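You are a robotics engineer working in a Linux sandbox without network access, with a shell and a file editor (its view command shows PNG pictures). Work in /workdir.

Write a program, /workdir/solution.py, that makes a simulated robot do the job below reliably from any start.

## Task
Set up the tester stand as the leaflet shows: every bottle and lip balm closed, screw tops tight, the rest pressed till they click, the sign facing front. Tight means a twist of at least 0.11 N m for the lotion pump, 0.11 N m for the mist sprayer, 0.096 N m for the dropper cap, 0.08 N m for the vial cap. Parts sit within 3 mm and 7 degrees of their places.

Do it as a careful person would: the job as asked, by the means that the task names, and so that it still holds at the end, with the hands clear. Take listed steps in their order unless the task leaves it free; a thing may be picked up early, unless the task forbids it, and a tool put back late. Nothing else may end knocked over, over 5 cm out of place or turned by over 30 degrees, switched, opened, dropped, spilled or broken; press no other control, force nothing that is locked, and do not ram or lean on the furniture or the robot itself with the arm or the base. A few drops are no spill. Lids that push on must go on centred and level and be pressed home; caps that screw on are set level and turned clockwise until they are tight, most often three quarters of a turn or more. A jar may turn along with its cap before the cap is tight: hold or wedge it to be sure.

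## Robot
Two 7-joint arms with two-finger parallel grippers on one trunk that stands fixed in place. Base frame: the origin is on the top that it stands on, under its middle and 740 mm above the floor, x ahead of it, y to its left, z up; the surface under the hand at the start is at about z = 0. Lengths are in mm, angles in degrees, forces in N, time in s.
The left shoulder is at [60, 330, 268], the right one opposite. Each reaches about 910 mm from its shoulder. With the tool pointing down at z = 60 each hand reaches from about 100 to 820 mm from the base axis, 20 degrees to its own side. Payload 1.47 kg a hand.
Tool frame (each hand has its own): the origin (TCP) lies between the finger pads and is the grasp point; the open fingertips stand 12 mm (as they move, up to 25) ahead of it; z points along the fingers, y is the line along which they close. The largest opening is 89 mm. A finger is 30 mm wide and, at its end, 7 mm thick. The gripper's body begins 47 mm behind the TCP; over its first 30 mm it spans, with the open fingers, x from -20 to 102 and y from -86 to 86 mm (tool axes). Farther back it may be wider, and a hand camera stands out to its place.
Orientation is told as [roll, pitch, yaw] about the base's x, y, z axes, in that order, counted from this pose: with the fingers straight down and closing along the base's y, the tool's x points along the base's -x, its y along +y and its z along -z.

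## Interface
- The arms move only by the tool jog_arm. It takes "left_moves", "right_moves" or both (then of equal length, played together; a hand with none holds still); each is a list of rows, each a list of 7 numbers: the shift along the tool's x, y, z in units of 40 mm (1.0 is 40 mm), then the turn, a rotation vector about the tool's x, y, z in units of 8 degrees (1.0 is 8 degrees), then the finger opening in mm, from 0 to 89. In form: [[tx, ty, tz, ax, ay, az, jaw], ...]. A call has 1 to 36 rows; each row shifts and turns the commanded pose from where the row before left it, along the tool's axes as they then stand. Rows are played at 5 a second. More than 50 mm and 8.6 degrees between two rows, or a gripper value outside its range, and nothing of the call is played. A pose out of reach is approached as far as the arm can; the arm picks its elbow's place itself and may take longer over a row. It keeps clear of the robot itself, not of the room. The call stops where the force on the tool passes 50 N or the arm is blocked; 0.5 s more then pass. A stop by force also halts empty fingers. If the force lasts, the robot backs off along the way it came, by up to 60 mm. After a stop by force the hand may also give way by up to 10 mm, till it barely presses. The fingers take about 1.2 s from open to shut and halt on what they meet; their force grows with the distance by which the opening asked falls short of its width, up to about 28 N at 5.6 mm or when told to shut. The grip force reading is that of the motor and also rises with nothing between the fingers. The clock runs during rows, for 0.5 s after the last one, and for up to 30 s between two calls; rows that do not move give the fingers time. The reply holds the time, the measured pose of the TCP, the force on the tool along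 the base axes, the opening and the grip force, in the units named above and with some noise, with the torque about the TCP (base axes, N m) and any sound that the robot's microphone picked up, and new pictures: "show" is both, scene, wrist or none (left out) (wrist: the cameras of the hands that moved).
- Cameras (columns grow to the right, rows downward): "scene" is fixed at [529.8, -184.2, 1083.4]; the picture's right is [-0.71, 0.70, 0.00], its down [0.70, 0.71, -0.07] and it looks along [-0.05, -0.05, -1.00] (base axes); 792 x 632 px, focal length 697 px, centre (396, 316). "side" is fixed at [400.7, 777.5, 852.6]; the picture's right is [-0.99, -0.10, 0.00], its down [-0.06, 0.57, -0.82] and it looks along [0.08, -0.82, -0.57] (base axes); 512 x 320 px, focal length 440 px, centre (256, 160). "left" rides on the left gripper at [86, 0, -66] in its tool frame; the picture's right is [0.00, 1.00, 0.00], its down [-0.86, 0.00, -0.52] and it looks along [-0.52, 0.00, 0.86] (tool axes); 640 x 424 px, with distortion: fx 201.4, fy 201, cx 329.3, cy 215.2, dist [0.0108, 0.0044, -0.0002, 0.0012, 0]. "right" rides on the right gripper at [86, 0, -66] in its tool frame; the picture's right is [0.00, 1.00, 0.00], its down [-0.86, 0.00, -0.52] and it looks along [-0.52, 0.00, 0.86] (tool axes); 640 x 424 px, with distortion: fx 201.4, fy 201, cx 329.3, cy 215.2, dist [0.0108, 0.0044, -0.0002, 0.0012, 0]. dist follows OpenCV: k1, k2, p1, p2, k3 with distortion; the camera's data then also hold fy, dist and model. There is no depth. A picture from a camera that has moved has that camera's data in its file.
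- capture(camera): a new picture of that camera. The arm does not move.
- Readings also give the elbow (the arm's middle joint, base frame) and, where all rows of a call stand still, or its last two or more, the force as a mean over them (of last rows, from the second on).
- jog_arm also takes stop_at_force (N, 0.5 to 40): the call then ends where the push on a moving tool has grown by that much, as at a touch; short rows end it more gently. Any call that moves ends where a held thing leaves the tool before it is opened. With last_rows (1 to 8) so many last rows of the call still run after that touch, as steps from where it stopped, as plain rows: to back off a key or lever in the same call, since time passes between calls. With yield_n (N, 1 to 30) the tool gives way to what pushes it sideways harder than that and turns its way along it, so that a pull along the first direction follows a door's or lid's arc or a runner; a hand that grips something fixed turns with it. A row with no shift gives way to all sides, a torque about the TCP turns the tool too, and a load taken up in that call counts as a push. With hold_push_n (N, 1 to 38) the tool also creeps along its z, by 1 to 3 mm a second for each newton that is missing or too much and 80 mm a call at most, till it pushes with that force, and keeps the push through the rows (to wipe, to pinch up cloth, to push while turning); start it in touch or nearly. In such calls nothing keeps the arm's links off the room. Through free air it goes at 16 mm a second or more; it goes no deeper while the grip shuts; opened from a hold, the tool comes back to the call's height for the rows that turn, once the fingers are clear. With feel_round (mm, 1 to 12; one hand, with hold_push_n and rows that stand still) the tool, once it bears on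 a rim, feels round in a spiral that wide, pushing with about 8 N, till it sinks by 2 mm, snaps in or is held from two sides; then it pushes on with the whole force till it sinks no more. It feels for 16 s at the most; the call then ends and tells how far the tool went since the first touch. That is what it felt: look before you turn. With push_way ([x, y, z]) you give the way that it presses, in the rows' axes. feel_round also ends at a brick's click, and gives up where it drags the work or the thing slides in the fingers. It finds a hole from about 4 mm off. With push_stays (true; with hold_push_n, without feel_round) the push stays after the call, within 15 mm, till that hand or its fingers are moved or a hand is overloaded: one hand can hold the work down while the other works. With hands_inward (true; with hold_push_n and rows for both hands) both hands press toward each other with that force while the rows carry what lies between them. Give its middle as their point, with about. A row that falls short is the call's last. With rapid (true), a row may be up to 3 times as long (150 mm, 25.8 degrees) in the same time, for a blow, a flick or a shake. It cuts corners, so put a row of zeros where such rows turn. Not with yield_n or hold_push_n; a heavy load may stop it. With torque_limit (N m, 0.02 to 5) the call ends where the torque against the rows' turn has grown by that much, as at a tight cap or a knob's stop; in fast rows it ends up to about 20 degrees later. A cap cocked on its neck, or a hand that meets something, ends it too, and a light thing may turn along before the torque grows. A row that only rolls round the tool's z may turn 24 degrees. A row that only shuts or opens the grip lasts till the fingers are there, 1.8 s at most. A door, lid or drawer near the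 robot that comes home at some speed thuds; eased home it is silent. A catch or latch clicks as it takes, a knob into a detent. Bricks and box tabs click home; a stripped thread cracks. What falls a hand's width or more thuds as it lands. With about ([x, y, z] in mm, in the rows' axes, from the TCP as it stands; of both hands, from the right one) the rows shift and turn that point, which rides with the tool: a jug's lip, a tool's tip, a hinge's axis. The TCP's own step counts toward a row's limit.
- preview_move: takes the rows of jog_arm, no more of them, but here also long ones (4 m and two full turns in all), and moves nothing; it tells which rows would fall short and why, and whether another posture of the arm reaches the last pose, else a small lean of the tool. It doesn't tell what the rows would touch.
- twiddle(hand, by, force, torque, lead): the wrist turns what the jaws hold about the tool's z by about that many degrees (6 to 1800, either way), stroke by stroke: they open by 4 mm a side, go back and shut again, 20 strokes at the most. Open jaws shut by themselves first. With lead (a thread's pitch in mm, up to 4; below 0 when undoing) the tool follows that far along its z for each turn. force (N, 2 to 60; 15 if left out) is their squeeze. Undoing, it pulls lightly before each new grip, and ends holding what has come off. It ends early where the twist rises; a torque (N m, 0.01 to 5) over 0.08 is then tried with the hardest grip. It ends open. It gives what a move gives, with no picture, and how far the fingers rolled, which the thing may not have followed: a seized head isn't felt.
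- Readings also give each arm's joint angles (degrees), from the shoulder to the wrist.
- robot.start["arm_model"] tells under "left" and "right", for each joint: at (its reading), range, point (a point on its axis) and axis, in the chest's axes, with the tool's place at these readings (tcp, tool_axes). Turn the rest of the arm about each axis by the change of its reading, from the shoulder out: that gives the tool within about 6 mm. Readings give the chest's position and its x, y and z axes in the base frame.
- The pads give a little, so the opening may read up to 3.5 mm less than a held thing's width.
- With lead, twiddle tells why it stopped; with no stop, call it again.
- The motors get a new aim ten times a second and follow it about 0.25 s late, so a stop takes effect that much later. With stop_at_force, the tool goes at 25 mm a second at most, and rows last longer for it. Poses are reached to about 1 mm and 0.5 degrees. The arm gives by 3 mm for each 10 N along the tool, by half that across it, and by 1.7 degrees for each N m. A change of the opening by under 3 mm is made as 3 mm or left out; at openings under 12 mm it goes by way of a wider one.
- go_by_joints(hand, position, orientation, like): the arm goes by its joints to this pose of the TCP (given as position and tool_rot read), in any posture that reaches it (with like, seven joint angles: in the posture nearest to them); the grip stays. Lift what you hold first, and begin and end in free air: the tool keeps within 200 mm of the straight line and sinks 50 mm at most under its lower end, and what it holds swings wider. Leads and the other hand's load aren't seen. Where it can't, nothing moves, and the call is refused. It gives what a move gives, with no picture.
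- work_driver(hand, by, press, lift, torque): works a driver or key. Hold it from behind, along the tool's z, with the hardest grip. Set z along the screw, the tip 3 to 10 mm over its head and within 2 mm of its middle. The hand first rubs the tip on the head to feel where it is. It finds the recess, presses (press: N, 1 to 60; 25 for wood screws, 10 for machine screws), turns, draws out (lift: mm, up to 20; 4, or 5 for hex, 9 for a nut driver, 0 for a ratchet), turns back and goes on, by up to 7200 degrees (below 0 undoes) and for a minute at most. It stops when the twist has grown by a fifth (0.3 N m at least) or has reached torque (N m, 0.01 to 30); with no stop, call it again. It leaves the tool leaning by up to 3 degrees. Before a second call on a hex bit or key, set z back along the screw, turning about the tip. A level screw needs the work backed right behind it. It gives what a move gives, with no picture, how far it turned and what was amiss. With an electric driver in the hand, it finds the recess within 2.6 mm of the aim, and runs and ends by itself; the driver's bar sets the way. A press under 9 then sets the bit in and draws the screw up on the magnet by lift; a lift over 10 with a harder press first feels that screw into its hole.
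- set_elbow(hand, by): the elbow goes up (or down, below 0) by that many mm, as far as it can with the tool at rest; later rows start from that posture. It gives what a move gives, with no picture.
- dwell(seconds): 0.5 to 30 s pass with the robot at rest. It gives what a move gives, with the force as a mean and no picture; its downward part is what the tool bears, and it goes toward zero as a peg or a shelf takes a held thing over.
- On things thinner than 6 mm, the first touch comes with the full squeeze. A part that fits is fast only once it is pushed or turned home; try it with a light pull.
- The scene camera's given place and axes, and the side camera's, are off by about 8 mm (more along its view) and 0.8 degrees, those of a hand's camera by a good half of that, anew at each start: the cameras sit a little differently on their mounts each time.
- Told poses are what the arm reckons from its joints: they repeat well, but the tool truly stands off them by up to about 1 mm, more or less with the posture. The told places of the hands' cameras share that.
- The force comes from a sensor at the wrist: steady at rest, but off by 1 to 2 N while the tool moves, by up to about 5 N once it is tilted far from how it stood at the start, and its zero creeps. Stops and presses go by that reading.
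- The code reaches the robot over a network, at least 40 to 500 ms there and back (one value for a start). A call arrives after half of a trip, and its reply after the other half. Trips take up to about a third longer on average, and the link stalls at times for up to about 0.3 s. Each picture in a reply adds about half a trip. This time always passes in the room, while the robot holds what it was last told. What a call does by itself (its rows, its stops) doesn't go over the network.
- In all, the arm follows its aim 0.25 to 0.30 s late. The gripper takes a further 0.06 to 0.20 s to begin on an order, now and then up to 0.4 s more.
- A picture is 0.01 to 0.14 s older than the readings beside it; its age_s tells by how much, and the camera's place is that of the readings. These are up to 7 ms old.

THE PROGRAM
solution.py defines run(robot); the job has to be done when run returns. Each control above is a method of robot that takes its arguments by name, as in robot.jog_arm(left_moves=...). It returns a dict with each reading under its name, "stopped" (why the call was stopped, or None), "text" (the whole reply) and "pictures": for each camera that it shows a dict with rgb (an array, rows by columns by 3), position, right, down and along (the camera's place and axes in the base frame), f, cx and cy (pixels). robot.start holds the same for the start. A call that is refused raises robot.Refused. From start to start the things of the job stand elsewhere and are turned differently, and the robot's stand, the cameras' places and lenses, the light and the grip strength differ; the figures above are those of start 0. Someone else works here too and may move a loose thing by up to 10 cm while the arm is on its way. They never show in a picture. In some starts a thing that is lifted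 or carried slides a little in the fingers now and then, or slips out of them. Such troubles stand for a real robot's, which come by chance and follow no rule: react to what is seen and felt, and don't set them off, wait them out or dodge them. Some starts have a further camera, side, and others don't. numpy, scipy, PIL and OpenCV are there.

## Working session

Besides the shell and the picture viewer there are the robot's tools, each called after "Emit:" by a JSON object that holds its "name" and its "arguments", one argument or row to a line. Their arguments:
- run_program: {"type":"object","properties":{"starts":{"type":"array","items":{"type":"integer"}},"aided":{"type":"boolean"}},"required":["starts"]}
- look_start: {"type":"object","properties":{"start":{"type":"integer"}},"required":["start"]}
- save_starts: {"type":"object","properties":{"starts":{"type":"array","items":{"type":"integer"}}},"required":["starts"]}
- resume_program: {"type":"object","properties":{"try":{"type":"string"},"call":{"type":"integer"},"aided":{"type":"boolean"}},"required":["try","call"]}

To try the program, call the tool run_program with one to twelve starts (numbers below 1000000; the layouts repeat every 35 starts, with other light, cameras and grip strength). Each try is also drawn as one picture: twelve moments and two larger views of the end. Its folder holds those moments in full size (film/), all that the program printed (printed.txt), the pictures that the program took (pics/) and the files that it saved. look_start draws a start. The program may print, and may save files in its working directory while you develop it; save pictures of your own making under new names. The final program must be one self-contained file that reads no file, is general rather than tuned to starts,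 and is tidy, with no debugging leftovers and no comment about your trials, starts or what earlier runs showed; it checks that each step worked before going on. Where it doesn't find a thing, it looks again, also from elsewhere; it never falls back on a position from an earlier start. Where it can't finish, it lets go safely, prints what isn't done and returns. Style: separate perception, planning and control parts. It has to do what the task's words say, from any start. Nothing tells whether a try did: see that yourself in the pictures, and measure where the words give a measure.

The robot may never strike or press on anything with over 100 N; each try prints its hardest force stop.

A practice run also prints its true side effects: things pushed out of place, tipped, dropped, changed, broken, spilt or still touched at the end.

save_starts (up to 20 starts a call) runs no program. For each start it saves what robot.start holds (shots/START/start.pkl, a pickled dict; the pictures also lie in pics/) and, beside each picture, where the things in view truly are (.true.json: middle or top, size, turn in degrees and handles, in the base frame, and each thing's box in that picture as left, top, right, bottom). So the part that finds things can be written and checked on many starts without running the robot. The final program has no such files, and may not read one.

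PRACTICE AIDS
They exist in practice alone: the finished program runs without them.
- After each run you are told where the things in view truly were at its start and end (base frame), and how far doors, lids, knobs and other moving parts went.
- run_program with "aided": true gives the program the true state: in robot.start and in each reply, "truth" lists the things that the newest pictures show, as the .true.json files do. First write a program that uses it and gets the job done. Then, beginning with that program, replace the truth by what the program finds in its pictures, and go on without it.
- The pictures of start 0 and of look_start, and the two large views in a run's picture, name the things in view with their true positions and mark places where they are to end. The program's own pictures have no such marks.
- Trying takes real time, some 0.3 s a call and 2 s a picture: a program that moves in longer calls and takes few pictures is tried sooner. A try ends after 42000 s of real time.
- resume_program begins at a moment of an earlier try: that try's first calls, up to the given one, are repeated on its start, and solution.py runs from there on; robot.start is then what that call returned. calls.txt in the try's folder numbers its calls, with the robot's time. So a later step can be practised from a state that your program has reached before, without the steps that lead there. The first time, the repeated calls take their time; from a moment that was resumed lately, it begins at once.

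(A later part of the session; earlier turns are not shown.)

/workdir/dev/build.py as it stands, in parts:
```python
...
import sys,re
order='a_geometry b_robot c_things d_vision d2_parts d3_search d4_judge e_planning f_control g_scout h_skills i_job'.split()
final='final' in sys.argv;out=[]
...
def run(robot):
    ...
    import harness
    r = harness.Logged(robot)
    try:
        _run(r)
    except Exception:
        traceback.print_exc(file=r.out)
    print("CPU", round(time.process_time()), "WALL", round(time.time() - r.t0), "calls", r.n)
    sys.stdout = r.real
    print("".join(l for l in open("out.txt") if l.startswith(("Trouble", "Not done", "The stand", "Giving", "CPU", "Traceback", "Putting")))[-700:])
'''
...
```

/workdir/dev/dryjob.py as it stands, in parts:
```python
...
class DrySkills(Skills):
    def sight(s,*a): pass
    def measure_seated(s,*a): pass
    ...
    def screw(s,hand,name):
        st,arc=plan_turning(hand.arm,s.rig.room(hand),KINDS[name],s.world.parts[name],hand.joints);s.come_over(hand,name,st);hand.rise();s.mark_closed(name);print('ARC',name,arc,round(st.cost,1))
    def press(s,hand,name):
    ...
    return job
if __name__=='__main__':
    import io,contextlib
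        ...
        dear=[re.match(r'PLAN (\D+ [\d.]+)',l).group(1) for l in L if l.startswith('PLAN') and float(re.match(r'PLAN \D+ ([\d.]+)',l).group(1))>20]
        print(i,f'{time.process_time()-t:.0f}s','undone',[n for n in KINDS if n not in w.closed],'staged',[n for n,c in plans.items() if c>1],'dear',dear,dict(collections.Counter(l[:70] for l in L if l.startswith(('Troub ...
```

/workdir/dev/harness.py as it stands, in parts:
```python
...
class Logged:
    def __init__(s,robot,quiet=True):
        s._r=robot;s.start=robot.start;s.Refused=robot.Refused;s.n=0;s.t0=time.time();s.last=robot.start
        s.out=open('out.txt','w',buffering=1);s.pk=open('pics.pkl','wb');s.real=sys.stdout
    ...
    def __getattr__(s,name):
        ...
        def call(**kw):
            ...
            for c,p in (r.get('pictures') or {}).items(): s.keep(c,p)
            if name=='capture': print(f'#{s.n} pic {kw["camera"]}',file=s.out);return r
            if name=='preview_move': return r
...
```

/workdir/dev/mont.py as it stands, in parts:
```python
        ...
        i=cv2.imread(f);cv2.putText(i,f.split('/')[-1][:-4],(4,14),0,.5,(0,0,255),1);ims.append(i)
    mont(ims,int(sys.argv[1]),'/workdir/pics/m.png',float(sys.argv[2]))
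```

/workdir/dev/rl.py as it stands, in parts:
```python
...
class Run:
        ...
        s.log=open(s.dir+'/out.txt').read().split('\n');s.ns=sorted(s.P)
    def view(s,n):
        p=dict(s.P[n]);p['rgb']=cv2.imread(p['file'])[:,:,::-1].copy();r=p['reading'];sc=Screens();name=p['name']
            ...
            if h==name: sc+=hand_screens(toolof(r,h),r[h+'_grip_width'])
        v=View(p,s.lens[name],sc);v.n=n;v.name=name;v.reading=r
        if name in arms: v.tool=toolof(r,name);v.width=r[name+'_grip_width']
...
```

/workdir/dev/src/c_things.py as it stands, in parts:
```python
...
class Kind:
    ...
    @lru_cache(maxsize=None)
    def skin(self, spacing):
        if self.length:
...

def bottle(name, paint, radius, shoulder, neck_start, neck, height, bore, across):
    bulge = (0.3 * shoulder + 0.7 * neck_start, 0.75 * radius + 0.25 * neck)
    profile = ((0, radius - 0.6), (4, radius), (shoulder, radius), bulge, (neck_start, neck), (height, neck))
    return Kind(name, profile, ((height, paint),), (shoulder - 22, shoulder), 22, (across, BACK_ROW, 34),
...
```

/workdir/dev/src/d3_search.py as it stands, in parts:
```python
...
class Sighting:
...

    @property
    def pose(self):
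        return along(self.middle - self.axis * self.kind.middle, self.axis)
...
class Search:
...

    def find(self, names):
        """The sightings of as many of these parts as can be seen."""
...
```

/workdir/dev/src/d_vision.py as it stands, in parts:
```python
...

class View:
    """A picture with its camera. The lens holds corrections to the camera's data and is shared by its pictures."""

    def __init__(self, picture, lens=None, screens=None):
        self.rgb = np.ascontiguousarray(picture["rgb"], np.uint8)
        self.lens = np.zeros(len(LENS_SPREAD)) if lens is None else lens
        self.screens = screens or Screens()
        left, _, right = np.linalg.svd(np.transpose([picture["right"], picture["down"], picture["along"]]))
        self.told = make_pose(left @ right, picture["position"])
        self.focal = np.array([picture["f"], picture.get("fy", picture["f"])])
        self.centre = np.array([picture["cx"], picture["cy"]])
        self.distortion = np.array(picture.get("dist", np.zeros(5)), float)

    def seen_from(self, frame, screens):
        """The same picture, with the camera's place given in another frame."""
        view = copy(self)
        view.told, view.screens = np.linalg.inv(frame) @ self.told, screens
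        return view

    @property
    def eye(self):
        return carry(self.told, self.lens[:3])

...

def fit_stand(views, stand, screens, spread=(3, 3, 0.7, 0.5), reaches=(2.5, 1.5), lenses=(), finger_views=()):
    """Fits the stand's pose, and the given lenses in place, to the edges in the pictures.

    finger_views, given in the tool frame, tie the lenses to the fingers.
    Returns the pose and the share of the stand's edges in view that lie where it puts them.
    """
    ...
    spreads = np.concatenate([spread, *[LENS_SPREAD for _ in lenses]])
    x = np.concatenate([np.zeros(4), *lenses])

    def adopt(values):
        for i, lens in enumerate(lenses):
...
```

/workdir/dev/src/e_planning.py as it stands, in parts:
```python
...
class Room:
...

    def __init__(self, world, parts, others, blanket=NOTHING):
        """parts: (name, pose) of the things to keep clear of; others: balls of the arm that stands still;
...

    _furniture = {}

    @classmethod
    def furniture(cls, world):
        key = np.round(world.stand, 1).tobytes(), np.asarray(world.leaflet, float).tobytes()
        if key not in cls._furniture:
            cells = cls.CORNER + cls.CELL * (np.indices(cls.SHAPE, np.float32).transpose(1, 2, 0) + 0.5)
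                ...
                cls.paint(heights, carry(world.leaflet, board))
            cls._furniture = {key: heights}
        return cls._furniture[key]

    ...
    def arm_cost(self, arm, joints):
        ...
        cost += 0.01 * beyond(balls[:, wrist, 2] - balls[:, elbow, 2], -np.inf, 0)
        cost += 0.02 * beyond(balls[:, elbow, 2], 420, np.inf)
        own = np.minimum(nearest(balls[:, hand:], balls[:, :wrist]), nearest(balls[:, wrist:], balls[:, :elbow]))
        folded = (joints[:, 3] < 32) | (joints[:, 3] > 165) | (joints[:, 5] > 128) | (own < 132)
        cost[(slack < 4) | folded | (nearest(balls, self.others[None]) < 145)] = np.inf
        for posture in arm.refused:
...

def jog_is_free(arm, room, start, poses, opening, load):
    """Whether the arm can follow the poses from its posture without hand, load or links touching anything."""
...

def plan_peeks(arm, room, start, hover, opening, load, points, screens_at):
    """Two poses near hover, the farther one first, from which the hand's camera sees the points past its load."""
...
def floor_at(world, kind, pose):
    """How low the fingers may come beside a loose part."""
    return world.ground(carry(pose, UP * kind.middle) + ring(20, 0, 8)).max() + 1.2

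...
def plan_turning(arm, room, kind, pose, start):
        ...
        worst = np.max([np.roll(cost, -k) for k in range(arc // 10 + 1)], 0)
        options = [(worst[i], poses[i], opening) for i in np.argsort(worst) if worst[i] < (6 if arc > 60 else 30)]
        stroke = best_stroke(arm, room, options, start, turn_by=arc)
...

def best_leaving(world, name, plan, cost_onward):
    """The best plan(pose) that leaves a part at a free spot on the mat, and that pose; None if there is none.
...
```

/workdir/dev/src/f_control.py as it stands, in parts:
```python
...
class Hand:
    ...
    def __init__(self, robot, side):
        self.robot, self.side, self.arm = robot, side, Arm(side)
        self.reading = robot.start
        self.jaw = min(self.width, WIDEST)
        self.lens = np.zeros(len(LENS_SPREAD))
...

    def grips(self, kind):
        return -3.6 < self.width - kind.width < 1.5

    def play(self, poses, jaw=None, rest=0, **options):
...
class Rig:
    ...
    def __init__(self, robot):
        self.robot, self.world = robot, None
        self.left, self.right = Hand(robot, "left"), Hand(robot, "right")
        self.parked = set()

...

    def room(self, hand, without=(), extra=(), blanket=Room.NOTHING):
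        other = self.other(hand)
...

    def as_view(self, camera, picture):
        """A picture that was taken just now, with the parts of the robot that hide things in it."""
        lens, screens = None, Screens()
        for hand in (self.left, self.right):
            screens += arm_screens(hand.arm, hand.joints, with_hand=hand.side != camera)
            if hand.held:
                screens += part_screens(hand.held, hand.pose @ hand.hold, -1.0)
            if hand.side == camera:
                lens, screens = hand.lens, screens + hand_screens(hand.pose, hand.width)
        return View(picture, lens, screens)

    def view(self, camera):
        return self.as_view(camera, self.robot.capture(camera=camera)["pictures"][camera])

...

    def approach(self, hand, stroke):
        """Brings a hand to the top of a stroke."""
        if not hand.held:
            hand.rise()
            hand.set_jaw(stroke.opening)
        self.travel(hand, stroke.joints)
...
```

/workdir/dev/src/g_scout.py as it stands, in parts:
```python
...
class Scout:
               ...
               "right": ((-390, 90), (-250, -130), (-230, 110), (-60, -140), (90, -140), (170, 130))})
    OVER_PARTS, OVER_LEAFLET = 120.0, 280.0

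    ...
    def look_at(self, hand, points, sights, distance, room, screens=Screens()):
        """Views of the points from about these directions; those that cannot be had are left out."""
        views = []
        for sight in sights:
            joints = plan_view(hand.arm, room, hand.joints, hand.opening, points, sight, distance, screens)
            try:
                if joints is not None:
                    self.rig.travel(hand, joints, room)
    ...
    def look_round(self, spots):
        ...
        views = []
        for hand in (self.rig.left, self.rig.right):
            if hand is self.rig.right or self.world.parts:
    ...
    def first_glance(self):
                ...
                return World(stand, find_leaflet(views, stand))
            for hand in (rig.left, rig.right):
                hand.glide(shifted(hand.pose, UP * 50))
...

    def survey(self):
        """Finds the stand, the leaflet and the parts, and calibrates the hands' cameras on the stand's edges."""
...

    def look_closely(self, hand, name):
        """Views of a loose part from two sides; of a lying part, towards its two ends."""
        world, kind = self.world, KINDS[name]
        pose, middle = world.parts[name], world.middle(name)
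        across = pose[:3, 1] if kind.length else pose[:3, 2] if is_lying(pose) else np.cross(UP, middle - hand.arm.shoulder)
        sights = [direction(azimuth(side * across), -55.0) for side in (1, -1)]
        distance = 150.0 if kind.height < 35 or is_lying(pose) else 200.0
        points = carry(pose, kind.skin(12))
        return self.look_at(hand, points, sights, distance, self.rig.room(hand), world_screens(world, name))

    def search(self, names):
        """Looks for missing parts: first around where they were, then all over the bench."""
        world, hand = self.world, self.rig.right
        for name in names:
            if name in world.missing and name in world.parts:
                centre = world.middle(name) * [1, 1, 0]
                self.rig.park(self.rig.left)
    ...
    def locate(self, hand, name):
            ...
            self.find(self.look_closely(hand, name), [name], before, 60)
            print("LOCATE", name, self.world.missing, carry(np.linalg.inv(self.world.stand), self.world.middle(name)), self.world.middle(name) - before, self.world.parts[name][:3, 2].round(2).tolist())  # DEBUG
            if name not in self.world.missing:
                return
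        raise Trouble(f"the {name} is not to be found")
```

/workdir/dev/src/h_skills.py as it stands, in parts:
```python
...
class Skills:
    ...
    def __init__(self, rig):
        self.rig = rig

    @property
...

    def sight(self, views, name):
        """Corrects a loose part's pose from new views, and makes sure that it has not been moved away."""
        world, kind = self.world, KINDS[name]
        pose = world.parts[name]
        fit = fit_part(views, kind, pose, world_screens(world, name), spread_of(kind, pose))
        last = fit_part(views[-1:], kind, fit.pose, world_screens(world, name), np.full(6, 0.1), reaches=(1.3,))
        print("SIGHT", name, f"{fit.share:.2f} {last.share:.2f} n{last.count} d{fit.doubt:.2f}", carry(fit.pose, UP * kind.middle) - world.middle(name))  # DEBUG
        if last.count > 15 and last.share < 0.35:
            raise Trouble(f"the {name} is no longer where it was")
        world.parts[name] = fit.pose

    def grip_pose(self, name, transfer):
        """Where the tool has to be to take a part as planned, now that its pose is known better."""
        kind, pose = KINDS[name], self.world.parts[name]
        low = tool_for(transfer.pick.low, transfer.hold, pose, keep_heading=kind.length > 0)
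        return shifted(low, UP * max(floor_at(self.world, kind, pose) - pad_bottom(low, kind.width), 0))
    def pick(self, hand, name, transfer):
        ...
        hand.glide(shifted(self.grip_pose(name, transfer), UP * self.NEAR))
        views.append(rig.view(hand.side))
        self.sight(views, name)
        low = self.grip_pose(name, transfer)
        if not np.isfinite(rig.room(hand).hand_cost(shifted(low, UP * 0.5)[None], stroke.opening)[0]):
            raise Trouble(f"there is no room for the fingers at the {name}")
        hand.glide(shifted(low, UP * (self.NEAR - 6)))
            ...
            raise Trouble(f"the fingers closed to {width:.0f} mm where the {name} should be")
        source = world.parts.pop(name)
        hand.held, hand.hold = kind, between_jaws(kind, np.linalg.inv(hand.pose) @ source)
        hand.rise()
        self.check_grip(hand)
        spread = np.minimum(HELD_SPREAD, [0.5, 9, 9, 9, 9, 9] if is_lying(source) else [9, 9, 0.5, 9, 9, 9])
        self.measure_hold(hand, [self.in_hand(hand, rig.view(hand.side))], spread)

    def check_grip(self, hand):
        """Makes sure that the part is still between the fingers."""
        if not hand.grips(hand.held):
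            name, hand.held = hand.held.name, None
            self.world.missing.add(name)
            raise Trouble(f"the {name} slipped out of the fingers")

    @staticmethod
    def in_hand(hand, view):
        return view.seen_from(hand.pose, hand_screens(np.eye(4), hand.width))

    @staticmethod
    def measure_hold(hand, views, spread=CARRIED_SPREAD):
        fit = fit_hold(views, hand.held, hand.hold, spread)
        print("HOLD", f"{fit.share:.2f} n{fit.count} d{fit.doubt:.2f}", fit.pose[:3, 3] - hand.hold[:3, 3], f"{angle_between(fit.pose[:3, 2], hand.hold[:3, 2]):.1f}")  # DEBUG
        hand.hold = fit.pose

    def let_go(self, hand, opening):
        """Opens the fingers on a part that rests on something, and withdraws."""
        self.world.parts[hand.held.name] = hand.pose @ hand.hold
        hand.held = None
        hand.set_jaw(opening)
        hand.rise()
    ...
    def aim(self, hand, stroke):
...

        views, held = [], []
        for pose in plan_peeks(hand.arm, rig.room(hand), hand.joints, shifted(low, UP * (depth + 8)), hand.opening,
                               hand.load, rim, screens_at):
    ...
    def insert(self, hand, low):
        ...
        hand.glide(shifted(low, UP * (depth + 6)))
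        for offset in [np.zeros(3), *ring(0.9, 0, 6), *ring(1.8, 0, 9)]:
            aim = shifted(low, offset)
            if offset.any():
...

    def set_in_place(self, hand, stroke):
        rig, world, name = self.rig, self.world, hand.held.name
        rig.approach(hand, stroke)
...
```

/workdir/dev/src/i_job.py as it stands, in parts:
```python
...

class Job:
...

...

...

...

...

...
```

```bash
cd /workdir/dev; python - <<'EOF'
from ed import *
cut('e_planning','def jog_is_free','def plan_peeks','')
cut('e_planning','def best_leaving(',None,'''def best_leaving(world, name, near, plan, cost_onward):
    """The best plan(pose) that leaves a part at a free spot on the mat, and that pose; None if there is none.

    cost_onward(pose) gives the cost of going on from there; it is counted in the plan's cost.
    """
    best, limit = None, np.inf
    spots, things = free_spots(world, name, near)
    for spot in spots[:7]:
        for pose in ways_to_leave(world, name, spot, things):
            found = plan(pose)
            cost = found.cost + cost_onward(pose) if found and found.cost < limit - 4 else np.inf
            if cost < limit:
                best, limit = (replace(found, cost=cost), pose), cost
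        if limit < 22:
            break
    return best
''')
# ---- views know their tool
cut('d_vision','class View:','    @property\n    def eye','''class View:
    """A picture with its camera. The lens holds corrections to the camera's data and is shared by its pictures.

    tool and opening tell how the hand stood, if the camera rides on one.
    """

    def __init__(self, picture, lens, screens, tool=None, opening=0.0):
        self.rgb = np.ascontiguousarray(picture["rgb"], np.uint8)
        self.lens, self.screens, self.tool, self.opening = lens, screens, tool, opening
        left, _, right = np.linalg.svd(np.transpose([picture["right"], picture["down"], picture["along"]]))
        self.told = make_pose(left @ right, picture["position"])
        self.focal = np.array([picture["f"], picture.get("fy", picture["f"])])
        self.centre = np.array([picture["cx"], picture["cy"]])
        self.distortion = np.array(picture.get("dist", np.zeros(5)), float)

    def in_tool_frame(self):
        """The same picture, with the camera's place given in the frame of the hand that it rides on."""
        view = copy(self)
        view.told, view.screens = np.linalg.inv(self.tool) @ self.told, hand_screens(np.eye(4), self.opening)
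        return view

''')
sub('d_vision','lenses=(), finger_views=()):','lenses=()):')
sub('d_vision','''    finger_views, given in the tool frame, tie the lenses to the fingers.
''','''    Where the fingers are wide open, their outline ties the lenses to the hands.
''')
sub('d_vision','''    x = np.concatenate([np.zeros(4), *lenses])
''','''    x = np.concatenate([np.zeros(4), *lenses])
    finger_views = [view.in_tool_frame() for view in views if lenses and view.opening > WIDEST - 1]
''')
cut('f_control','    def as_view(','    def view(','''    def as_view(self, camera, picture):
        """A picture that was taken just now, with the parts of the robot that hide things in it."""
        screens = Screens()
        for hand in self.hands:
            screens += arm_screens(hand.arm, hand.joints, with_hand=hand.side != camera)
            if hand.held:
                screens += part_screens(hand.held, hand.pose @ hand.hold, -1.0)
        for hand in self.hands:
            if hand.side == camera:
                return View(picture, hand.lens, screens + hand_screens(hand.pose, hand.width), hand.pose, hand.width)
        return View(picture, np.zeros(len(LENS_SPREAD)), screens)

''')
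sub('f_control','''        self.left, self.right = Hand(robot, "left"), Hand(robot, "right")
''','''        self.hands = self.left, self.right = Hand(robot, "left"), Hand(robot, "right")
''')
sub('f_control','''    def grips(self, kind):
        return -3.6 < self.width - kind.width < 1.5
''','''    def grips(self, kind):
        return -3.6 < self.width - kind.width < 1.5 and "left the tool" not in (self.stopped or "")
''')
sub('f_control','''        self.reading = robot.start
''','''        self.reading = {**robot.start, "stopped": None}
''')
sub('f_control','''    def approach(self, hand, stroke):
        """Brings a hand to the top of a stroke."""
        if not hand.held:
            hand.rise()
''','''    def approach(self, hand, stroke):
        """Brings a hand to the top of a stroke."""
        if not hand.held:
            hand.rise()
''')
# ---- scout
sub('g_scout','for hand in (self.rig.left, self.rig.right):','for hand in self.rig.hands:')
sub('g_scout','for hand in (rig.left, rig.right):','for hand in rig.hands:')
sub('g_scout','''        views = []
        for sight in sights:
''','''        views = []
        hand.rise()
        hand.set_jaw(max(hand.jaw, self.LOOKING_JAW))
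        for sight in sights:
''')
sub('g_scout','''OVER_PARTS, OVER_LEAFLET = 120.0, 280.0''','''OVER_PARTS, OVER_LEAFLET, LOOKING_JAW = 120.0, 280.0, 56.0''')
cut('g_scout','    def survey(self):','    def find(','''    def calibrate(self, views, spread, reaches):
        """Fits the stand's pose and the lenses of the hands' cameras. Returns whether the stand's edges bear them out."""
        world, lenses = self.world, [hand.lens for hand in self.rig.hands]
        world.stand, share = fit_stand(views, world.stand, world_screens(world), spread, reaches, lenses)
        print("CALIBRATE", f"{share:.2f}", world.stand[:3, 3], *[lens.round(2).tolist() for lens in lenses])  # DEBUG
        return share > 0.4

    def survey(self):
        """Finds the stand, the leaflet and the parts, and calibrates the hands' cameras on the stand's edges."""
        rig, views = self.rig, []
        world = rig.world = self.first_glance()
        for spots in self.ROUNDS:
            views += self.look_round(spots)
            measured = self.calibrate(views, (15, 15, 0.3, 2), (10, 7, 5, 4, 3, 2, 1.5))
            leaflet = find_leaflet(views, world.stand)
            world.leaflet = world.leaflet if leaflet is None else leaflet
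            self.find(views, [name for name in KINDS if name not in world.parts])
            print("SURVEY", world.missing, {n: carry(np.linalg.inv(world.stand), world.middle(n)).round().tolist() + [round(azimuth(p[:3, 2])) * is_lying(p), round(angle_between(p[:3, 2], UP))] for n, p in world.parts.items()})  # DEBUG
            if measured and leaflet is not None and not world.missing:
                break
        if not measured or world.leaflet is None:
            raise Trouble("the stand and the leaflet cannot be measured")
        room = rig.room(rig.right, blanket=self.OVER_PARTS if world.missing else Room.NOTHING)
        for across, heading, elevation in ((60, 150, -50), (60, 60, -70), (-60, 10, -50), (-40, -90, -60)):
            point = carry(world.stand, [(across, 0, HIGH_TOP)])
            views += self.look_at(rig.right, point, [world.stand[:3, :3] @ direction(heading, elevation)], 150.0, room)
        self.calibrate(views, (3, 3, 0.3, 0.5), (3, 2, 1.5, 1.5))

''')
cut('g_scout','    def look_closely(','    def search(','''    def look_closely(self, hand, name):
        """Views of a loose part from two sides, of a lying one towards its ends; of a small grey one from a third side.

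        Each time that a part is looked at anew, the sides are turned on a little.
        """
        world, kind = self.world, KINDS[name]
        pose, middle = world.parts[name], world.middle(name)
        across = pose[:3, 2] if is_lying(pose) else np.cross(UP, middle - hand.arm.shoulder)
        first = azimuth(pose[:3, 1] if kind.length else across) + (0, 25, -25)[self.looks[name] % 3]
        sides = (0, 90, 180) if kind.height < 35 and kind.paints[0][1] in GREYS else (0, 180)
        self.looks[name] += 1
        distance = 150.0 if kind.height < 35 or is_lying(pose) else 200.0
        return self.look_at(hand, carry(pose, kind.skin(12)), direction(first + np.array(sides), -55.0), distance,
                            self.rig.room(hand), world_screens(world, name))

''')
sub('g_scout','''        self.rig = rig
''','''        self.rig, self.looks = rig, dict.fromkeys(KINDS, 0)
''')
sub('g_scout','''            if name not in self.world.missing:
                return
''','''            if name not in self.world.missing and np.linalg.norm(self.world.middle(name) - before) < 30:
                return
''')
sub('g_scout','''self.world.parts[name][:3, 2].round(2).tolist())''','''f"h{azimuth(self.world.parts[name][:3, 2]):.0f} t{angle_between(self.world.parts[name][:3, 2], UP):.0f}")''')
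# ---- skills
cut('h_skills','    def sight(','    def grip_pose','''    def sight(self, views, name):
        """Corrects a loose part's pose from new views, and makes sure that it has not been moved away.

        The last view counts most, since the arm's own errors are there the most like those at the grip.
        """
        world, kind, screens = self.world, KINDS[name], world_screens(self.world, name)
        spread = spread_of(kind, world.parts[name])
        fit = fit_part(views, kind, world.parts[name], screens, spread)
        last = fit_part(views[-1:], kind, fit.pose, screens, np.minimum(spread / 2, 0.6), reaches=(2.0, 1.3))
        print("SIGHT", name, f"{fit.share:.2f} {last.share:.2f} n{last.count} d{fit.doubt:.2f}", carry(last.pose, UP * kind.middle) - world.middle(name))  # DEBUG
        if last.count > 15 and last.share < 0.35:
            raise Trouble(f"the {name} is no longer where it was")
        world.parts[name] = last.pose

''')
cut('h_skills','        source = world.parts.pop(name)','    def let_go(','''        source = world.parts.pop(name)
        hand.held, hand.hold = kind, between_jaws(kind, np.linalg.inv(hand.pose) @ source)
        hand.rise()
        self.measure_hold(hand, [rig.view(hand.side)], TAKEN_LYING_SPREAD if is_lying(source) else TAKEN_STANDING_SPREAD)

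    def check_grip(self, hand):
        """Makes sure that the part is still between the fingers; if not, it is sought below them first."""
        if not hand.grips(hand.held):
            kind, below, hand.held = hand.held, hand.pose[:3, 3], None
            below[2] = self.world.ground(below) + kind.width / 2
            self.world.parts[kind.name] = along(below - [kind.middle, 0, 0], direction(0.0))
            self.world.missing.add(kind.name)
            raise Trouble(f"the {kind.name} slipped out of the fingers")

    def measure_hold(self, hand, views, spread=CARRIED_SPREAD):
        self.check_grip(hand)
        fit = fit_hold([view.in_tool_frame() for view in views], hand.held, hand.hold, spread)
        print("HOLD", f"{fit.share:.2f} n{fit.count} d{fit.doubt:.2f}", carry(fit.pose, UP * hand.held.middle) - carry(hand.hold, UP * hand.held.middle), f"{angle_between(fit.pose[:3, 2], hand.hold[:3, 2]):.1f}")  # DEBUG
        hand.hold = fit.pose

    def check_way_up(self, hand, views):
        """A clear cover shows only when it is upright which of its ends is the closed one."""
        gain = top_is_closed([view.in_tool_frame() for view in views], hand.held, hand.hold)
        print("WAYUP", f"{gain:.3f}")  # DEBUG
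        if gain < 0:
            hand.hold = hand.hold @ make_pose(turn(1, 180.0), UP * hand.held.height)
            raise Trouble(f"the {hand.held.name} is held upside down")

''')
sub('h_skills','''        views, held = [], []
''','''        views = []
''')
sub('h_skills','''            self.check_grip(hand)
            views.append(rig.view(hand.side))
            held.append(self.in_hand(hand, views[-1]))
        self.measure_hold(hand, held)
''','''            views.append(rig.view(hand.side))
        self.measure_hold(hand, views)
        if kind.clear:
            self.check_way_up(hand, views)
''')
cut('h_skills','    def set_in_place(','        clicks = hand.clicks','''    def set_in_place(self, hand, stroke):
        rig, world, kind, name = self.rig, self.world, hand.held, hand.held.name
        rig.approach(hand, stroke)
        self.check_grip(hand)
        low = self.aim(hand, stroke)
        if (pad_bottom(low, kind.width) < resting_place(world, name)[2, 3] + kind.reach - 2.5
                or not np.isfinite(rig.room(hand).hand_cost(shifted(low, UP * 2.5)[None], stroke.opening)[0])):
            raise Trouble(f"the {name} has shifted too far in the fingers")
''')
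sub('h_skills','''        for offset in [np.zeros(3), *ring(0.9, 0, 6), *ring(1.8, 0, 9)]:
            aim = shifted(low, offset)''','''        for offset in np.vstack([np.zeros(3), ring(0.9, 0, 6)[[0, 3, 1, 4, 2, 5]], ring(1.8, 0, 10)]):
            aim = shifted(low, turn(2, azimuth(low[:3, 1]) + 90) @ offset)''')
cut('i_job','class Job:','    def do_step','''class Job:
    """The leaflet's steps, in its order."""

    TRIES, AWKWARD = 5, 20.0

    def __init__(self, robot):
        self.rig = Rig(robot)
        self.scout, self.skills = Scout(self.rig), Skills(self.rig)
        self.way_back = None                     # the stroke and the pose with which the held part was taken

    @property
    def world(self):
        return self.rig.world

    def plan(self, name, source):
        """How the right hand would take a part from source to its place."""
        hand = self.rig.right
        room = self.rig.room(hand, [name], [(name, source), (name, resting_place(self.world, name))])
        return plan_setting(hand.arm, room, name, hand.joints, source)

    def cost_onward(self, name, pose):
        transfer = self.plan(name, pose)
        return transfer.cost if transfer else np.inf

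    def take(self, hand, name, transfer):
        d = lambda st: (round(azimuth(st.low[:3, 0]) - 135), round(np.degrees(np.arcsin(st.low[2, 0]))), st.opening, round(float(st.cost), 1))  # DEBUG
        print("PLAN", name, f"{transfer.cost:.1f}", hand.side, transfer.hold[:3, 3], d(transfer.pick), d(transfer.place))  # DEBUG
        self.way_back = transfer.pick, self.world.parts[name]
        self.skills.pick(hand, name, transfer)

    def stage(self, hand, name, limit):
        """Moves a part to where, and turns it to how, it is easier to take. Returns False if that costs over limit."""
        world, kind, source = self.world, KINDS[name], self.world.parts[name]
        self.rig.park(self.rig.other(hand))
        room = self.rig.room(hand)
        found = best_leaving(world, name, world.middle(name),
                             lambda pose: plan_transfer(hand.arm, room, kind, hand.joints, source, pose,
                                                        floor_at(world, kind, pose)),
                             lambda pose: self.cost_onward(name, pose))
        if not found or found[0].cost > limit:
            return False
        transfer, pose = found
        self.take(hand, name, transfer)
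        self.skills.lay_down(hand, transfer.place, pose)
        return True

    def fetch_and_set(self, name):
        rig = self.rig
        for _ in range(3):
            self.scout.locate(rig.right, name)
            transfer = self.plan(name, self.world.parts[name])
            cost = transfer.cost if transfer else np.inf
            if cost < self.AWKWARD or not (self.stage(rig.right, name, cost - 3) or self.stage(rig.left, name, cost - 8)):
                break
            transfer = None
        if not transfer:
            raise Trouble(f"no way is found to bring the {name} to its place")
        rig.park(rig.left)
        self.take(rig.right, name, transfer)
        self.skills.set_in_place(rig.right, transfer.place)

    def put_down(self, hand):
        """Leaves what a hand holds where it is best taken up again; else where it came from."""
        world, kind = self.world, hand.held
        self.skills.check_grip(hand)
        hand.rise()
        room = self.rig.room(hand)
        found = None if kind.length else best_leaving(
            world, kind.name, hand.pose[:3, 3],
            lambda pose: plan_placing(hand.arm, room, kind, hand.joints, hand.hold, pose, floor_at(world, kind, pose)),
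            lambda pose: min(self.cost_onward(kind.name, pose), 60))
        self.skills.lay_down(hand, *(found or self.way_back))

    def let_go_safely(self):
        """Puts down what a hand holds, and brings both hands into free air."""
        for hand in self.rig.hands:
            hand.ease_off()
            try:
                if hand.held:
                    self.put_down(hand)
            except Trouble as trouble:
                print(f"Putting down: {trouble}.")
            if not hand.held and hand.rise_to is not None and hand.jaw == 0 and hand.width > 5:
                hand.set_jaw(hand.width + 9)
            hand.rise()

''')
EOF
sed -i 's/    def in_hand(s,\*a): pass\n//' dryjob.py
python - <<'EOF'
import re
t=open('/workdir/dev/rl.py').read()
t=t.replace("v=View(p,s.lens[name],sc);","v=View(p,s.lens[name],sc,toolof(r,name) if name in arms else None,r[name+'_grip_width'] if name in arms else 0);")
open('/workdir/dev/rl.py','w').write(t)
t=open('/workdir/dev/harness.py').read()
t=t.replace("""            if name=='capture': print(""","""            if s.job and name in('capture','go_by_joints'):
                j=s.job;w=j.rig.world
                pickle.dump(('state',s.n,dict(world=w and dict(vars(w)),hands={h.side:dict(lens=h.lens,held=h.held and h.held.name,hold=h.hold,jaw=h.jaw,rise_to=h.rise_to) for h in j.rig.hands})),s.pk)
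            if name=='capture': print(""").replace("s._r=robot;","s._r=robot;s.job=None;")
open('/workdir/dev/harness.py','w').write(t)
t=open('/workdir/dev/build.py').read()
t=t.replace("""    r = harness.Logged(robot)
""","""    r = harness.Logged(robot)
    init = Job.__init__
    def hooked(self, robot):
        init(self, robot); r.job = self
        harness.restore(self, globals())
    Job.__init__ = hooked
""").replace('"Putting")','"Putting", "A view")')
open('/workdir/dev/build.py','w').write(t)
open('/workdir/dev/harness.py','a').write('''
def restore(job,G):
    """with dev/resume.txt = 'RUN CALL' and a start time > 0: takes up that run's state"""
    if not os.path.exists('/workdir/dev/resume.txt') or job.rig.robot.start['t']<1: return
    import glob
    run,call=open('/workdir/dev/resume.txt').read().split();fh=open(sorted(glob.glob(f'/workdir/runs/{run}*'))[0]+'/pics.pkl','rb');st=None
    while True:
        try: e=pickle.load(fh)
        except EOFError: break
        if e[0]=='state' and e[1]<=int(call): st=e[2]
    job.rig.world=G['World'](**st['world']);job.scout.survey=lambda:None;job.rig.parked.add('left')
    for h in job.rig.hands:
        d=st['hands'][h.side];h.lens[:]=d['lens'];h.held=G['KINDS'].get(d['held']);h.hold=d['hold'];h.jaw=d['jaw'];h.rise_to=d['rise_to']
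''')
EOF
(python dryjob.py 0 0 1 2 3 > /tmp/a.txt 2>&1 &  python dryjob.py 0 4 5 6 7 > /tmp/b.txt 2>&1; wait); cut -c1-500 /tmp/a.txt /tmp/b.txt
```

```text
0 52s undone ['dropper cap', 'slim cover'] staged ['vial cap'] dear ['vial cap 22.0'] {'Trouble: no way is found to bring the dropper cap to its place.': 2, 'Trouble: no way is found to bring the slim cover to its place.': 2} ['ARC lotion pump 60 6.3', 'ARC mist sprayer 60 4.7', 'ARC vial cap 120 6.0']
1 35s undone [] staged ['dropper cap', 'roller insert', 'vial cap'] dear ['dropper cap 20.8', 'roller insert 26.3'] {'!!! jog leaves the reach [-26.4 -15.6  75.7 147.3  24.3  39.2 -60.5]': 1, '!!! jog leaves the reach [ -21.4  -23.4   63.1  154.3   32.4   41.5 -1': 1, '!!! jog leaves the reach [ -26.7   -3.7   81.9  143.8    6.1   36.8 -1': 1} ['ARC lotion pump 90 6.0', 'ARC mist sprayer 120 5.2', 'ARC dropper cap 60 6.6', 'ARC vial cap 60 5.6']
2 27s undone ['roller insert', 'vial cap'] staged ['serum bottle'] dear [] {'!!! jog leaves the reach [-29.1 -15.4  73.3 149.6  39.1  31.8 118.9]': 1, 'Trouble: no way is found to bring the roller insert to its place.': 2} ['ARC lotion pump 60 6.2', 'ARC mist sprayer 60 4.7', 'ARC dropper cap 60 10.9']
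3 83s undone ['roller insert', 'vial cap'] staged ['slim cover'] dear ['lotion pump 21.1', 'wide cover 24.7'] {'Trouble: no way is found to bring the roller insert to its place.': 2, '!!! jog leaves the reach [-57.   -5.6 103.7 146.5  10.2  32.6 -51.8]': 1, '!!! jog leaves the reach [-92.8   3.  138.3 145.9  -3.4  36.4 -41.7]': 1} ['ARC lotion pump 60 6.0', 'ARC mist sprayer 60 4.8', 'ARC dropper cap 60 10.9']
4 47s undone [] staged ['lotion pump'] dear ['lotion pump 22.5', 'vial cap 36.4'] {'!!! jog leaves the reach [-56.7  10.8  69.4 134.3 -14.9  42.8 -16.6]': 1} ['ARC lotion pump 60 5.8', 'ARC mist sprayer 60 4.8', 'ARC dropper cap 60 10.9', 'ARC vial cap 120 5.9']
5 42s undone ['dropper cap'] staged [] dear [] {'!!! jog leaves the reach [ -71.8  -18.8   70.6  133.    21.7   55.5 -1': 1, 'Trouble: no way is found to bring the dropper cap to its place.': 2, '!!! jog leaves the reach [-63.4 -10.4 105.7 144.5  18.1  34.  -72.5]': 1, '!!! jog leaves the reach [-39.3  -5.7  80.8 144.2   9.5  36.8 -66.2]': 1, '!!! jog leaves the reach [-56.3  14.6  68.9 134.6 -20.6  42.  -62.4]': 1, '!!! jog leaves the reach [-53.6  -6.2  64.9 130.6   7.1  52.3 -83.1]': 1} ['ARC
6 55s undone ['lotion pump', 'dropper cap', 'wide cover'] staged ['roller insert', 'vial cap', 'yellow tube', 'purple tube'] dear ['purple tube 26.7'] {'!!! jog leaves the reach [ -71.8  -18.8   70.6  133.    21.7   55.5 -1': 1, 'Trouble: no way is found to bring the lotion pump to its place.': 2, 'Trouble: no way is found to bring the dropper cap to its place.': 2, '!!! jog leaves the reach [123.9  -0.1 -85.7 143.3  -0.1  36.7  38.3]': 1, '!!! jog leaves the reach [101.  -12.3 -71.6 149.5  -6. 
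7 81s undone ['slim cover'] staged ['roller insert'] dear ['dropper cap 25.5', 'roller insert 22.6'] {'Trouble: no way is found to bring the slim cover to its place.': 2} ['ARC lotion pump 60 6.0', 'ARC mist sprayer 60 4.8', 'ARC dropper cap 60 11.0', 'ARC vial cap 120 5.8']
```

```bash
cd /workdir/dev; cat > top.py <<'EOF'
from dryjob import *
from mont import mont
def top(w,name,tool=None,opening=40,half=110,sc=1.5,centre=None):
    inv=np.linalg.inv(w.stand);c=carry(inv,w.middle(name)) if centre is None else centre;N=int(2*half*sc);im=np.full((N,N,3),(150,190,220),np.uint8)
    px=lambda p:((np.asarray(p)[...,:2]-c[:2])*[1,-1]*sc+N/2).astype(np.int32)
    rect=lambda r,col:cv2.rectangle(im,tuple(px([r[0],r[2]]).tolist()),tuple(px([r[1],r[3]]).tolist()),col,-1)
    rect(MAT,(190,190,190));rect((-130,130,-75,-15),(100,140,190));rect((-130,130,-15,75),(70,110,160))
    for x,y,r,_,t in POSTS: cv2.circle(im,tuple(px([x,y]).tolist()),int(r*sc),(60,60,60) if t>30 else (130,130,130),-1)
    cv2.circle(im,tuple(px(carry(inv,[60,-330,0])).tolist()),int(66*sc),(255,255,255),-1)
    for u in px(carry(inv@w.leaflet,sheet(-210,210,0,30,0,1))):
        if (0<=u).all() and (u<N).all(): im[u[1],u[0]]=(255,255,255)
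    for n,p in w.parts.items():
        for u in px(carry(inv@p,KINDS[n].skin(.6))):
            if (0<=u).all() and (u<N).all(): im[u[1],u[0]]=(0,0,255) if n==name else (200,80,0) if KINDS[n].height>50 and not is_lying(p) else (0,140,0)
    if tool is not None:
        for u in px(carry(inv@tool,np.vstack(hand_points(opening)))):
            if (0<=u).all() and (u<N).all(): im[u[1],u[0]]=0
    return im
def before(w,name):
    for n in KINDS:
        if n==name: break
        w.parts[n]=w.home(n);w.seated.add(n);w.closed.add(n)
    return w
if __name__=='__main__':
    o=[]
    for a in sys.argv[1:]:
        s,i,n=a.split(':');w=before(layout(int(i),int(s)),n);im=top(w,n);cv2.putText(im,a+str(carry(np.linalg.inv(w.stand),w.middle(n)).round()),(3,12),0,.42,(0,0,0));o.append(im)
    mont(o,4,'/workdir/pics/m.png')
EOF
python top.py "0:0:dropper cap" "0:0:slim cover" "0:2:roller insert" "0:3:roller insert" "0:5:dropper cap" "0:6:lotion pump" "0:6:dropper cap" "0:7:slim cover" "0:4:vial cap" "0:3:wide cover" "0:7:dropper cap" "0:6:purple tube"
```

```text
(no output)
```

View /workdir/pics/m.png

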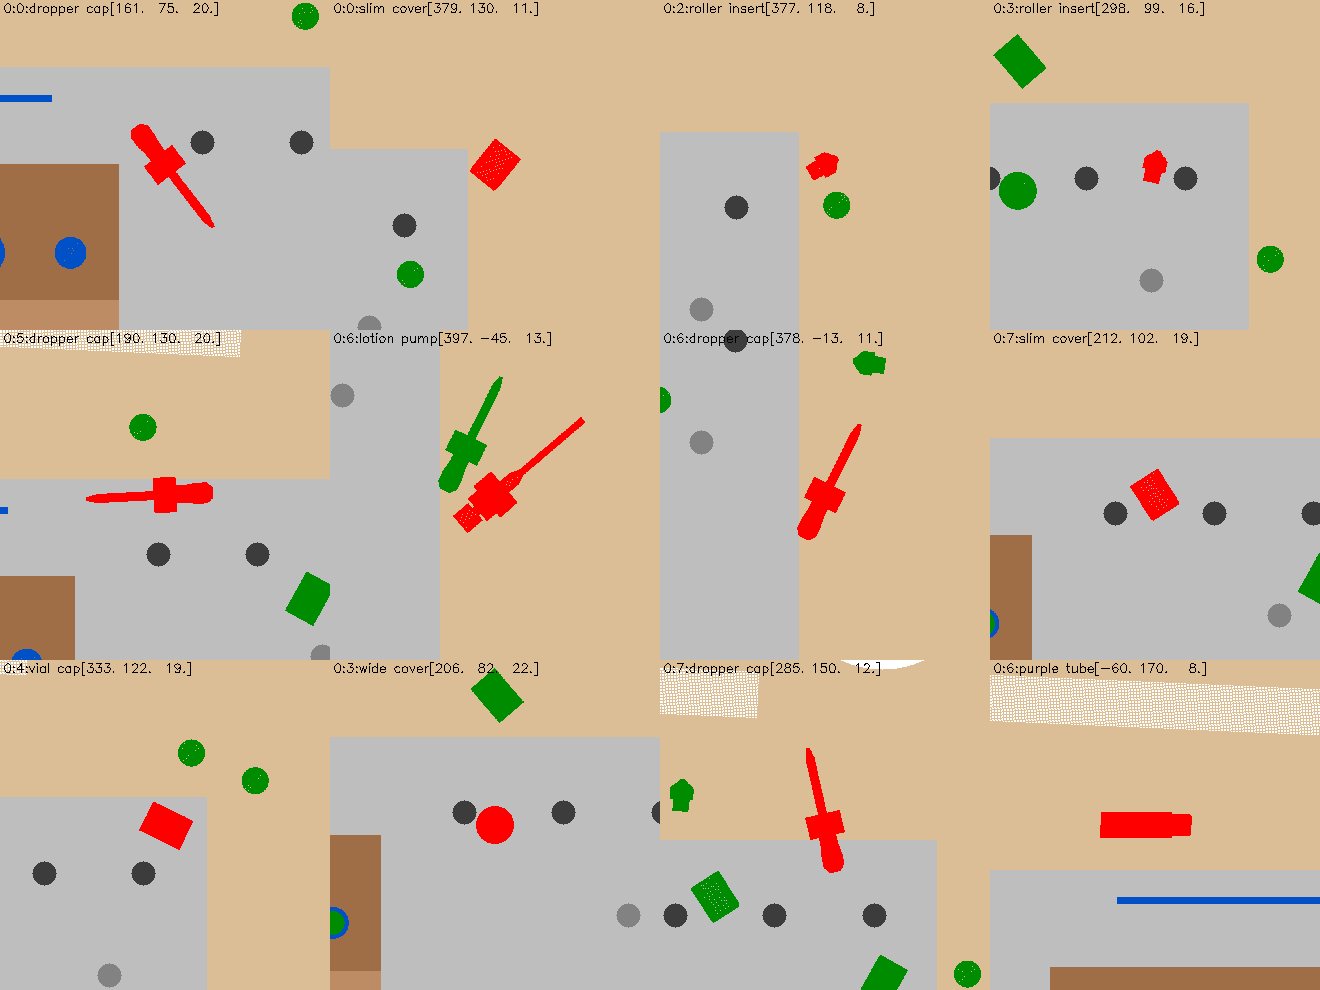

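```bash
cd /workdir/dev; cat > t8.py <<'EOF'
from top import *
arm=Arm('right')
def sv(q):
    links,elbow,wrist,tcp=arm.chain(q)
    axes=np.stack([m[...,1] if i%2 else m[...,2] for i,m in enumerate(links)],1);piv=np.stack(np.broadcast_arrays(*[arm.shoulder]*3,elbow,wrist,wrist,tcp),1)
    return np.linalg.svd(np.concatenate([np.cross(axes,tcp[:,None]-piv)/300,axes],2),compute_uv=False)[:,-1]
np.set_printoptions(precision=2)
Q=np.array([[-26.4,-15.6,75.7,147.3,24.3,39.2,0],[-21.4,-23.4,63.1,154.3,32.4,41.5,0],[-26.7,-3.7,81.9,143.8,6.1,36.8,0],[-92.8,3,138.3,145.9,-3.4,36.4,0],[-56.7,10.8,69.4,134.3,-14.9,42.8,0],[-71.8,-18.8,70.6,133,21.7,55.5,0],[-72.5,-22.3,44.2,121.2,15.8,75.7,145.5],[0,20,0,120,0,40,0],[0,0,90,120,0,40,0],[0,0,0,120,0,40,0],[0,30,0,120,90,0,0],[0,30,0,120,0,0,0]])
print(sv(Q))
w=before(layout(0,0),'lotion pump');left=Arm('left').balls(np.array([51.1,-4.4,4.1,99.1,.4,85.3,-124.9]))+[0,900,0]
for n in ('lotion pump','mist sprayer','dropper cap','roller insert','wide cover','slim cover','vial cap'):
    k=KINDS[n];w.parts[n]=resting_place(w,n)
    if k.twist:
        room=Room(w,w.others(),left);poses=pointing_down(carry(w.parts[n],UP*max(k.band[0]+3,k.band[1]-18)),k.width)
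        print(n,room.hand_cost(shifted(poses,-UP*2),round(k.width+9)));st,arc=plan_turning(arm,room,k,w.parts[n],Q[6]);print(arc,st.joints)
    w.parts[n]=w.home(n);w.seated.add(n)
EOF
python t8.py; grep -B3 -A1 '!!!' /tmp/dry5.txt | cut -c1-150 | head -40
```

```text
[0.17 0.26 0.06 0.26 0.17 0.23 0.36 0.42 0.   0.38 0.08 0.22]
lotion pump [ 5.  5.  5.  5. 10. 10. 10.  5.  5.  5.  5.  5. 10.  5.  5.  5.  5.  5.  5.  5.  5.  5. 10. 10. 10.  5.  5.  5.  5.  5. 10.  5.  5.  5.  5.  5.]
60 [-50.13  13.58  44.76 109.04 -10.82  61.66 -31.  ]
mist sprayer [4. 4. 4. 9. 4. 9. 9. 9. 4. 4. 4. 9. 4. 4. 4. 4. 4. 4. 4. 4. 4. 9. 4. 9. 9. 9. 4. 4. 4. 9. 4. 4. 4. 4. 4. 4.]
60 [-63.01   1.33  59.53 122.1   -1.37  57.23 -42.75]
dropper cap [ 5.  5.  5.  5. 10.  5. 10.  5.  5.  5.  5.  5.  5. 10.  5. 10.  5.  5.  5.  5.  5.  5. 10.  5. 10.  5.  5.  5.  5.  5.  5. 10.  5. 10.  5.  5.]
60 [-59.46 -13.34  59.28 132.66  14.    55.06  91.01]
vial cap [4. 4. 4. 9. 9. 4. 9. 4. 4. 4. 4. 4. 4. 4. 4. 4. 4. 4. 4. 4. 4. 9. 9. 4. 9. 4. 4. 4. 4. 4. 4. 4. 4. 4. 4. 4.]
120 [ -42.84  -21.36   48.68  139.38   19.12   56.62 -107.  ]
STEP serum bottle
LOCATE serum bottle set() [-322.8   71.8   43. ] [0. 0. 0.] h0 t0
PLAN serum bottle 3.9 right [ 0.   0.  49.3] (-65, 0, 46, 1.8) (-45, 0, 46, 2.1)
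!!! jog leaves the reach [ -71.8  -18.8   70.6  133.    21.7   55.5 -104.9]
STEP scent vial
--
STEP purple cap
LOCATE purple cap set() [295.1 -69.1  17. ] [0. 0. 0.] h0 t0
PLAN purple cap 4.0 right [ 0.  0. 28.] (-35, 0, 35, 1.3) (-45, 0, 35, 0.7)
!!! jog leaves the reach [-63.4 -10.4 105.7 144.5  18.1  34.  -72.5]
!!! jog leaves the reach [-39.3  -5.7  80.8 144.2   9.5  36.8 -66.2]
!!! jog leaves the reach [-56.3  14.6  68.9 134.6 -20.6  42.  -62.4]
!!! jog leaves the reach [-53.6  -6.2  64.9 130.6   7.1  52.3 -83.1]
STEP sign
```

```bash
cd /workdir/dev; python - <<'EOF'
from ed import *
cut('e_planning','    def __init__(self, world, parts, others, blanket=NOTHING):','    _furniture = {}','''    def __init__(self, world, parts, others, blanket=NOTHING, handled=""):
        """parts: (name, pose) of the things to keep clear of; others: balls of the arm that stands still;
        blanket: a height to keep above everywhere; handled: a part that the open fingers may come close to."""
        self.world, self.others = world, others
        furniture, ground = self.furniture(world)
        heights = np.maximum(furniture, np.float32(blanket))
        for name, pose in parts:
            self.paint(heights, carry(pose, KINDS[name].skin(1.6, 3.0 * (name == handled))))
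        coarse = cv2.dilate(heights, np.ones((self.COARSE,) * 2), anchor=(0, 0))[::self.COARSE, ::self.COARSE]
        coarse = np.maximum(coarse, MAT_TOP)
        self.arm_maps = [self.grown(coarse, margin, self.CELL * self.COARSE).ravel() for margin in self.ARM_MARGINS]
        for side in (-1, 1):
            self.paint(heights, lathe([(330, 66)], 1.6) + SHOULDER * [1, side, 0])
        self.maps = [np.maximum(self.grown(heights, margin, self.CELL), ground).ravel() for margin in self.MARGINS]

''')
sub('e_planning','''    def furniture(cls, world):
''','''    def furniture(cls, world):
        """The heights of what stands fixed, and those down to which a finger may come on the mat and on the bench."""
''')
sub('e_planning','''            cls._furniture = {key: heights}
''','''            on_mat = outside((cells - world.stand[:2, 3]) @ world.stand[:2, :2], MAT) < 2
            cls._furniture = {key: (heights, np.float32(world.stand[2, 3] + MAT_TOP * on_mat + 0.5))}
''')
sub('e_planning','''    return world.ground(carry(pose, UP * kind.middle) + ring(20, 0, 8)).max() + 1.2''','''    return world.ground(carry(pose, UP * kind.middle)) + 1.2''')
sub('e_planning','''        cost += 0.02 * beyond(balls[:, elbow, 2], 420, np.inf)
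''','''        cost += 0.02 * beyond(balls[:, elbow, 2], 420, np.inf)
        sine, cosine = np.sin(np.radians(joints)), np.cos(np.radians(joints))
        cost += 10 * beyond(np.hypot(sine[:, [1, 5]], cosine[:, [2, 4]]), 0.5, np.inf).sum(1)     # near a singular posture
''')
sub('e_planning','if worst[i] < (6 if arc > 60 else 30)]','if worst[i] < (9 if arc > 60 else 30)]')
cut('c_things','    def skin(self, spacing):','\n\ndef bottle','''    def skin(self, spacing, slimmer=0.0):
        if self.length:
            half = max(self.width / 2 - slimmer, 0.1)
            return box(-self.length / 2, self.length / 2, -half, half, 0, self.height, spacing)
        return lathe([(z, max(radius - slimmer, 1.0)) for z, radius in self.profile], spacing)
''')
cut('f_control','    def room(self','    def as_view','''    def room(self, hand, without=(), extra=(), **more):
        other = self.other(hand)
        return Room(self.world, [*self.world.others(*without), *extra], other.arm.balls(other.joints), **more)

''')
sub('h_skills','rig.room(hand).hand_cost(shifted(low, UP * 0.5)','rig.room(hand, handled=name).hand_cost(shifted(low, UP * 0.5)')
sub('h_skills','plan_turning(hand.arm, self.rig.room(hand), kind','plan_turning(hand.arm, self.rig.room(hand, handled=name), kind')
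sub('i_job','''[(name, source), (name, resting_place(self.world, name))])''','''[(name, source), (name, resting_place(self.world, name))], handled=name)''')
sub('i_job','''        room = self.rig.room(hand)
        found = best_leaving(''','''        room = self.rig.room(hand, handled=name)
        found = best_leaving(''')
EOF
sed -i 's/s.rig.room(hand),KINDS/s.rig.room(hand,handled=name),KINDS/; s/l\[:70\] for l in L/l[:70 if l[0]!="!" else 3] for l in L/' dryjob.py
(python dryjob.py 0 0 1 2 3 > /tmp/a.txt 2>&1 &  python dryjob.py 0 4 5 6 7 > /tmp/b.txt 2>&1; wait); cut -c1-400 /tmp/a.txt /tmp/b.txt; python build.py
```

```text
0 47s undone ['dropper cap'] staged ['vial cap'] dear ['vial cap 22.0'] {'Trouble: no way is found to bring the dropper cap to its place.': 2} []
1 41s undone [] staged ['dropper cap', 'roller insert', 'vial cap'] dear ['dropper cap 20.2', 'roller insert 27.0'] {} []
2 49s undone ['roller insert', 'vial cap'] staged ['serum bottle'] dear [] {'Trouble: no way is found to bring the roller insert to its place.': 2} []
3 83s undone ['roller insert', 'vial cap'] staged ['slim cover'] dear ['lotion pump 20.4', 'wide cover 25.0'] {'Trouble: no way is found to bring the roller insert to its place.': 2} []
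4 46s undone [] staged ['lotion pump'] dear ['lotion pump 21.6', 'vial cap 31.2'] {} []
5 44s undone ['dropper cap'] staged [] dear [] {'Trouble: no way is found to bring the dropper cap to its place.': 2} []
Traceback (most recent call last):
  File "/workdir/dev/dryjob.py", line 67, in <module>
    with contextlib.redirect_stdout(buf): job=dryjob(w)
                                              ~~~~~~^^^
  File "/workdir/dev/dryjob.py", line 61, in dryjob
    job.do_step(n)
    ~~~~~~~~~~~^^^
  File "/workdir/dev/src/i_job.py", line 101, in do_step
    self.fetch_and_set(name)
    ~~~~~~~~~~~~~~~~~~^^^^^^
  File "/workdir/dev/src/i_job.py", line 56, in fetch_and_set
    self.scout.locate(rig.right, name)
    ~~~~~~~~~~~~~~~~~^^^^^^^^^^^^^^^^^
  File "/workdir/dev/src/g_scout.py", line 138, in locate
    before = self.world.middle(name)
  File "/workdir/dev/src/c_things.py", line 161, in middle
    return carry(self.parts[name], UP * KINDS[name].middle)
                 ~~~~~~~~~~^^^^^^
KeyError: 'vial cap'
2714 lines
```

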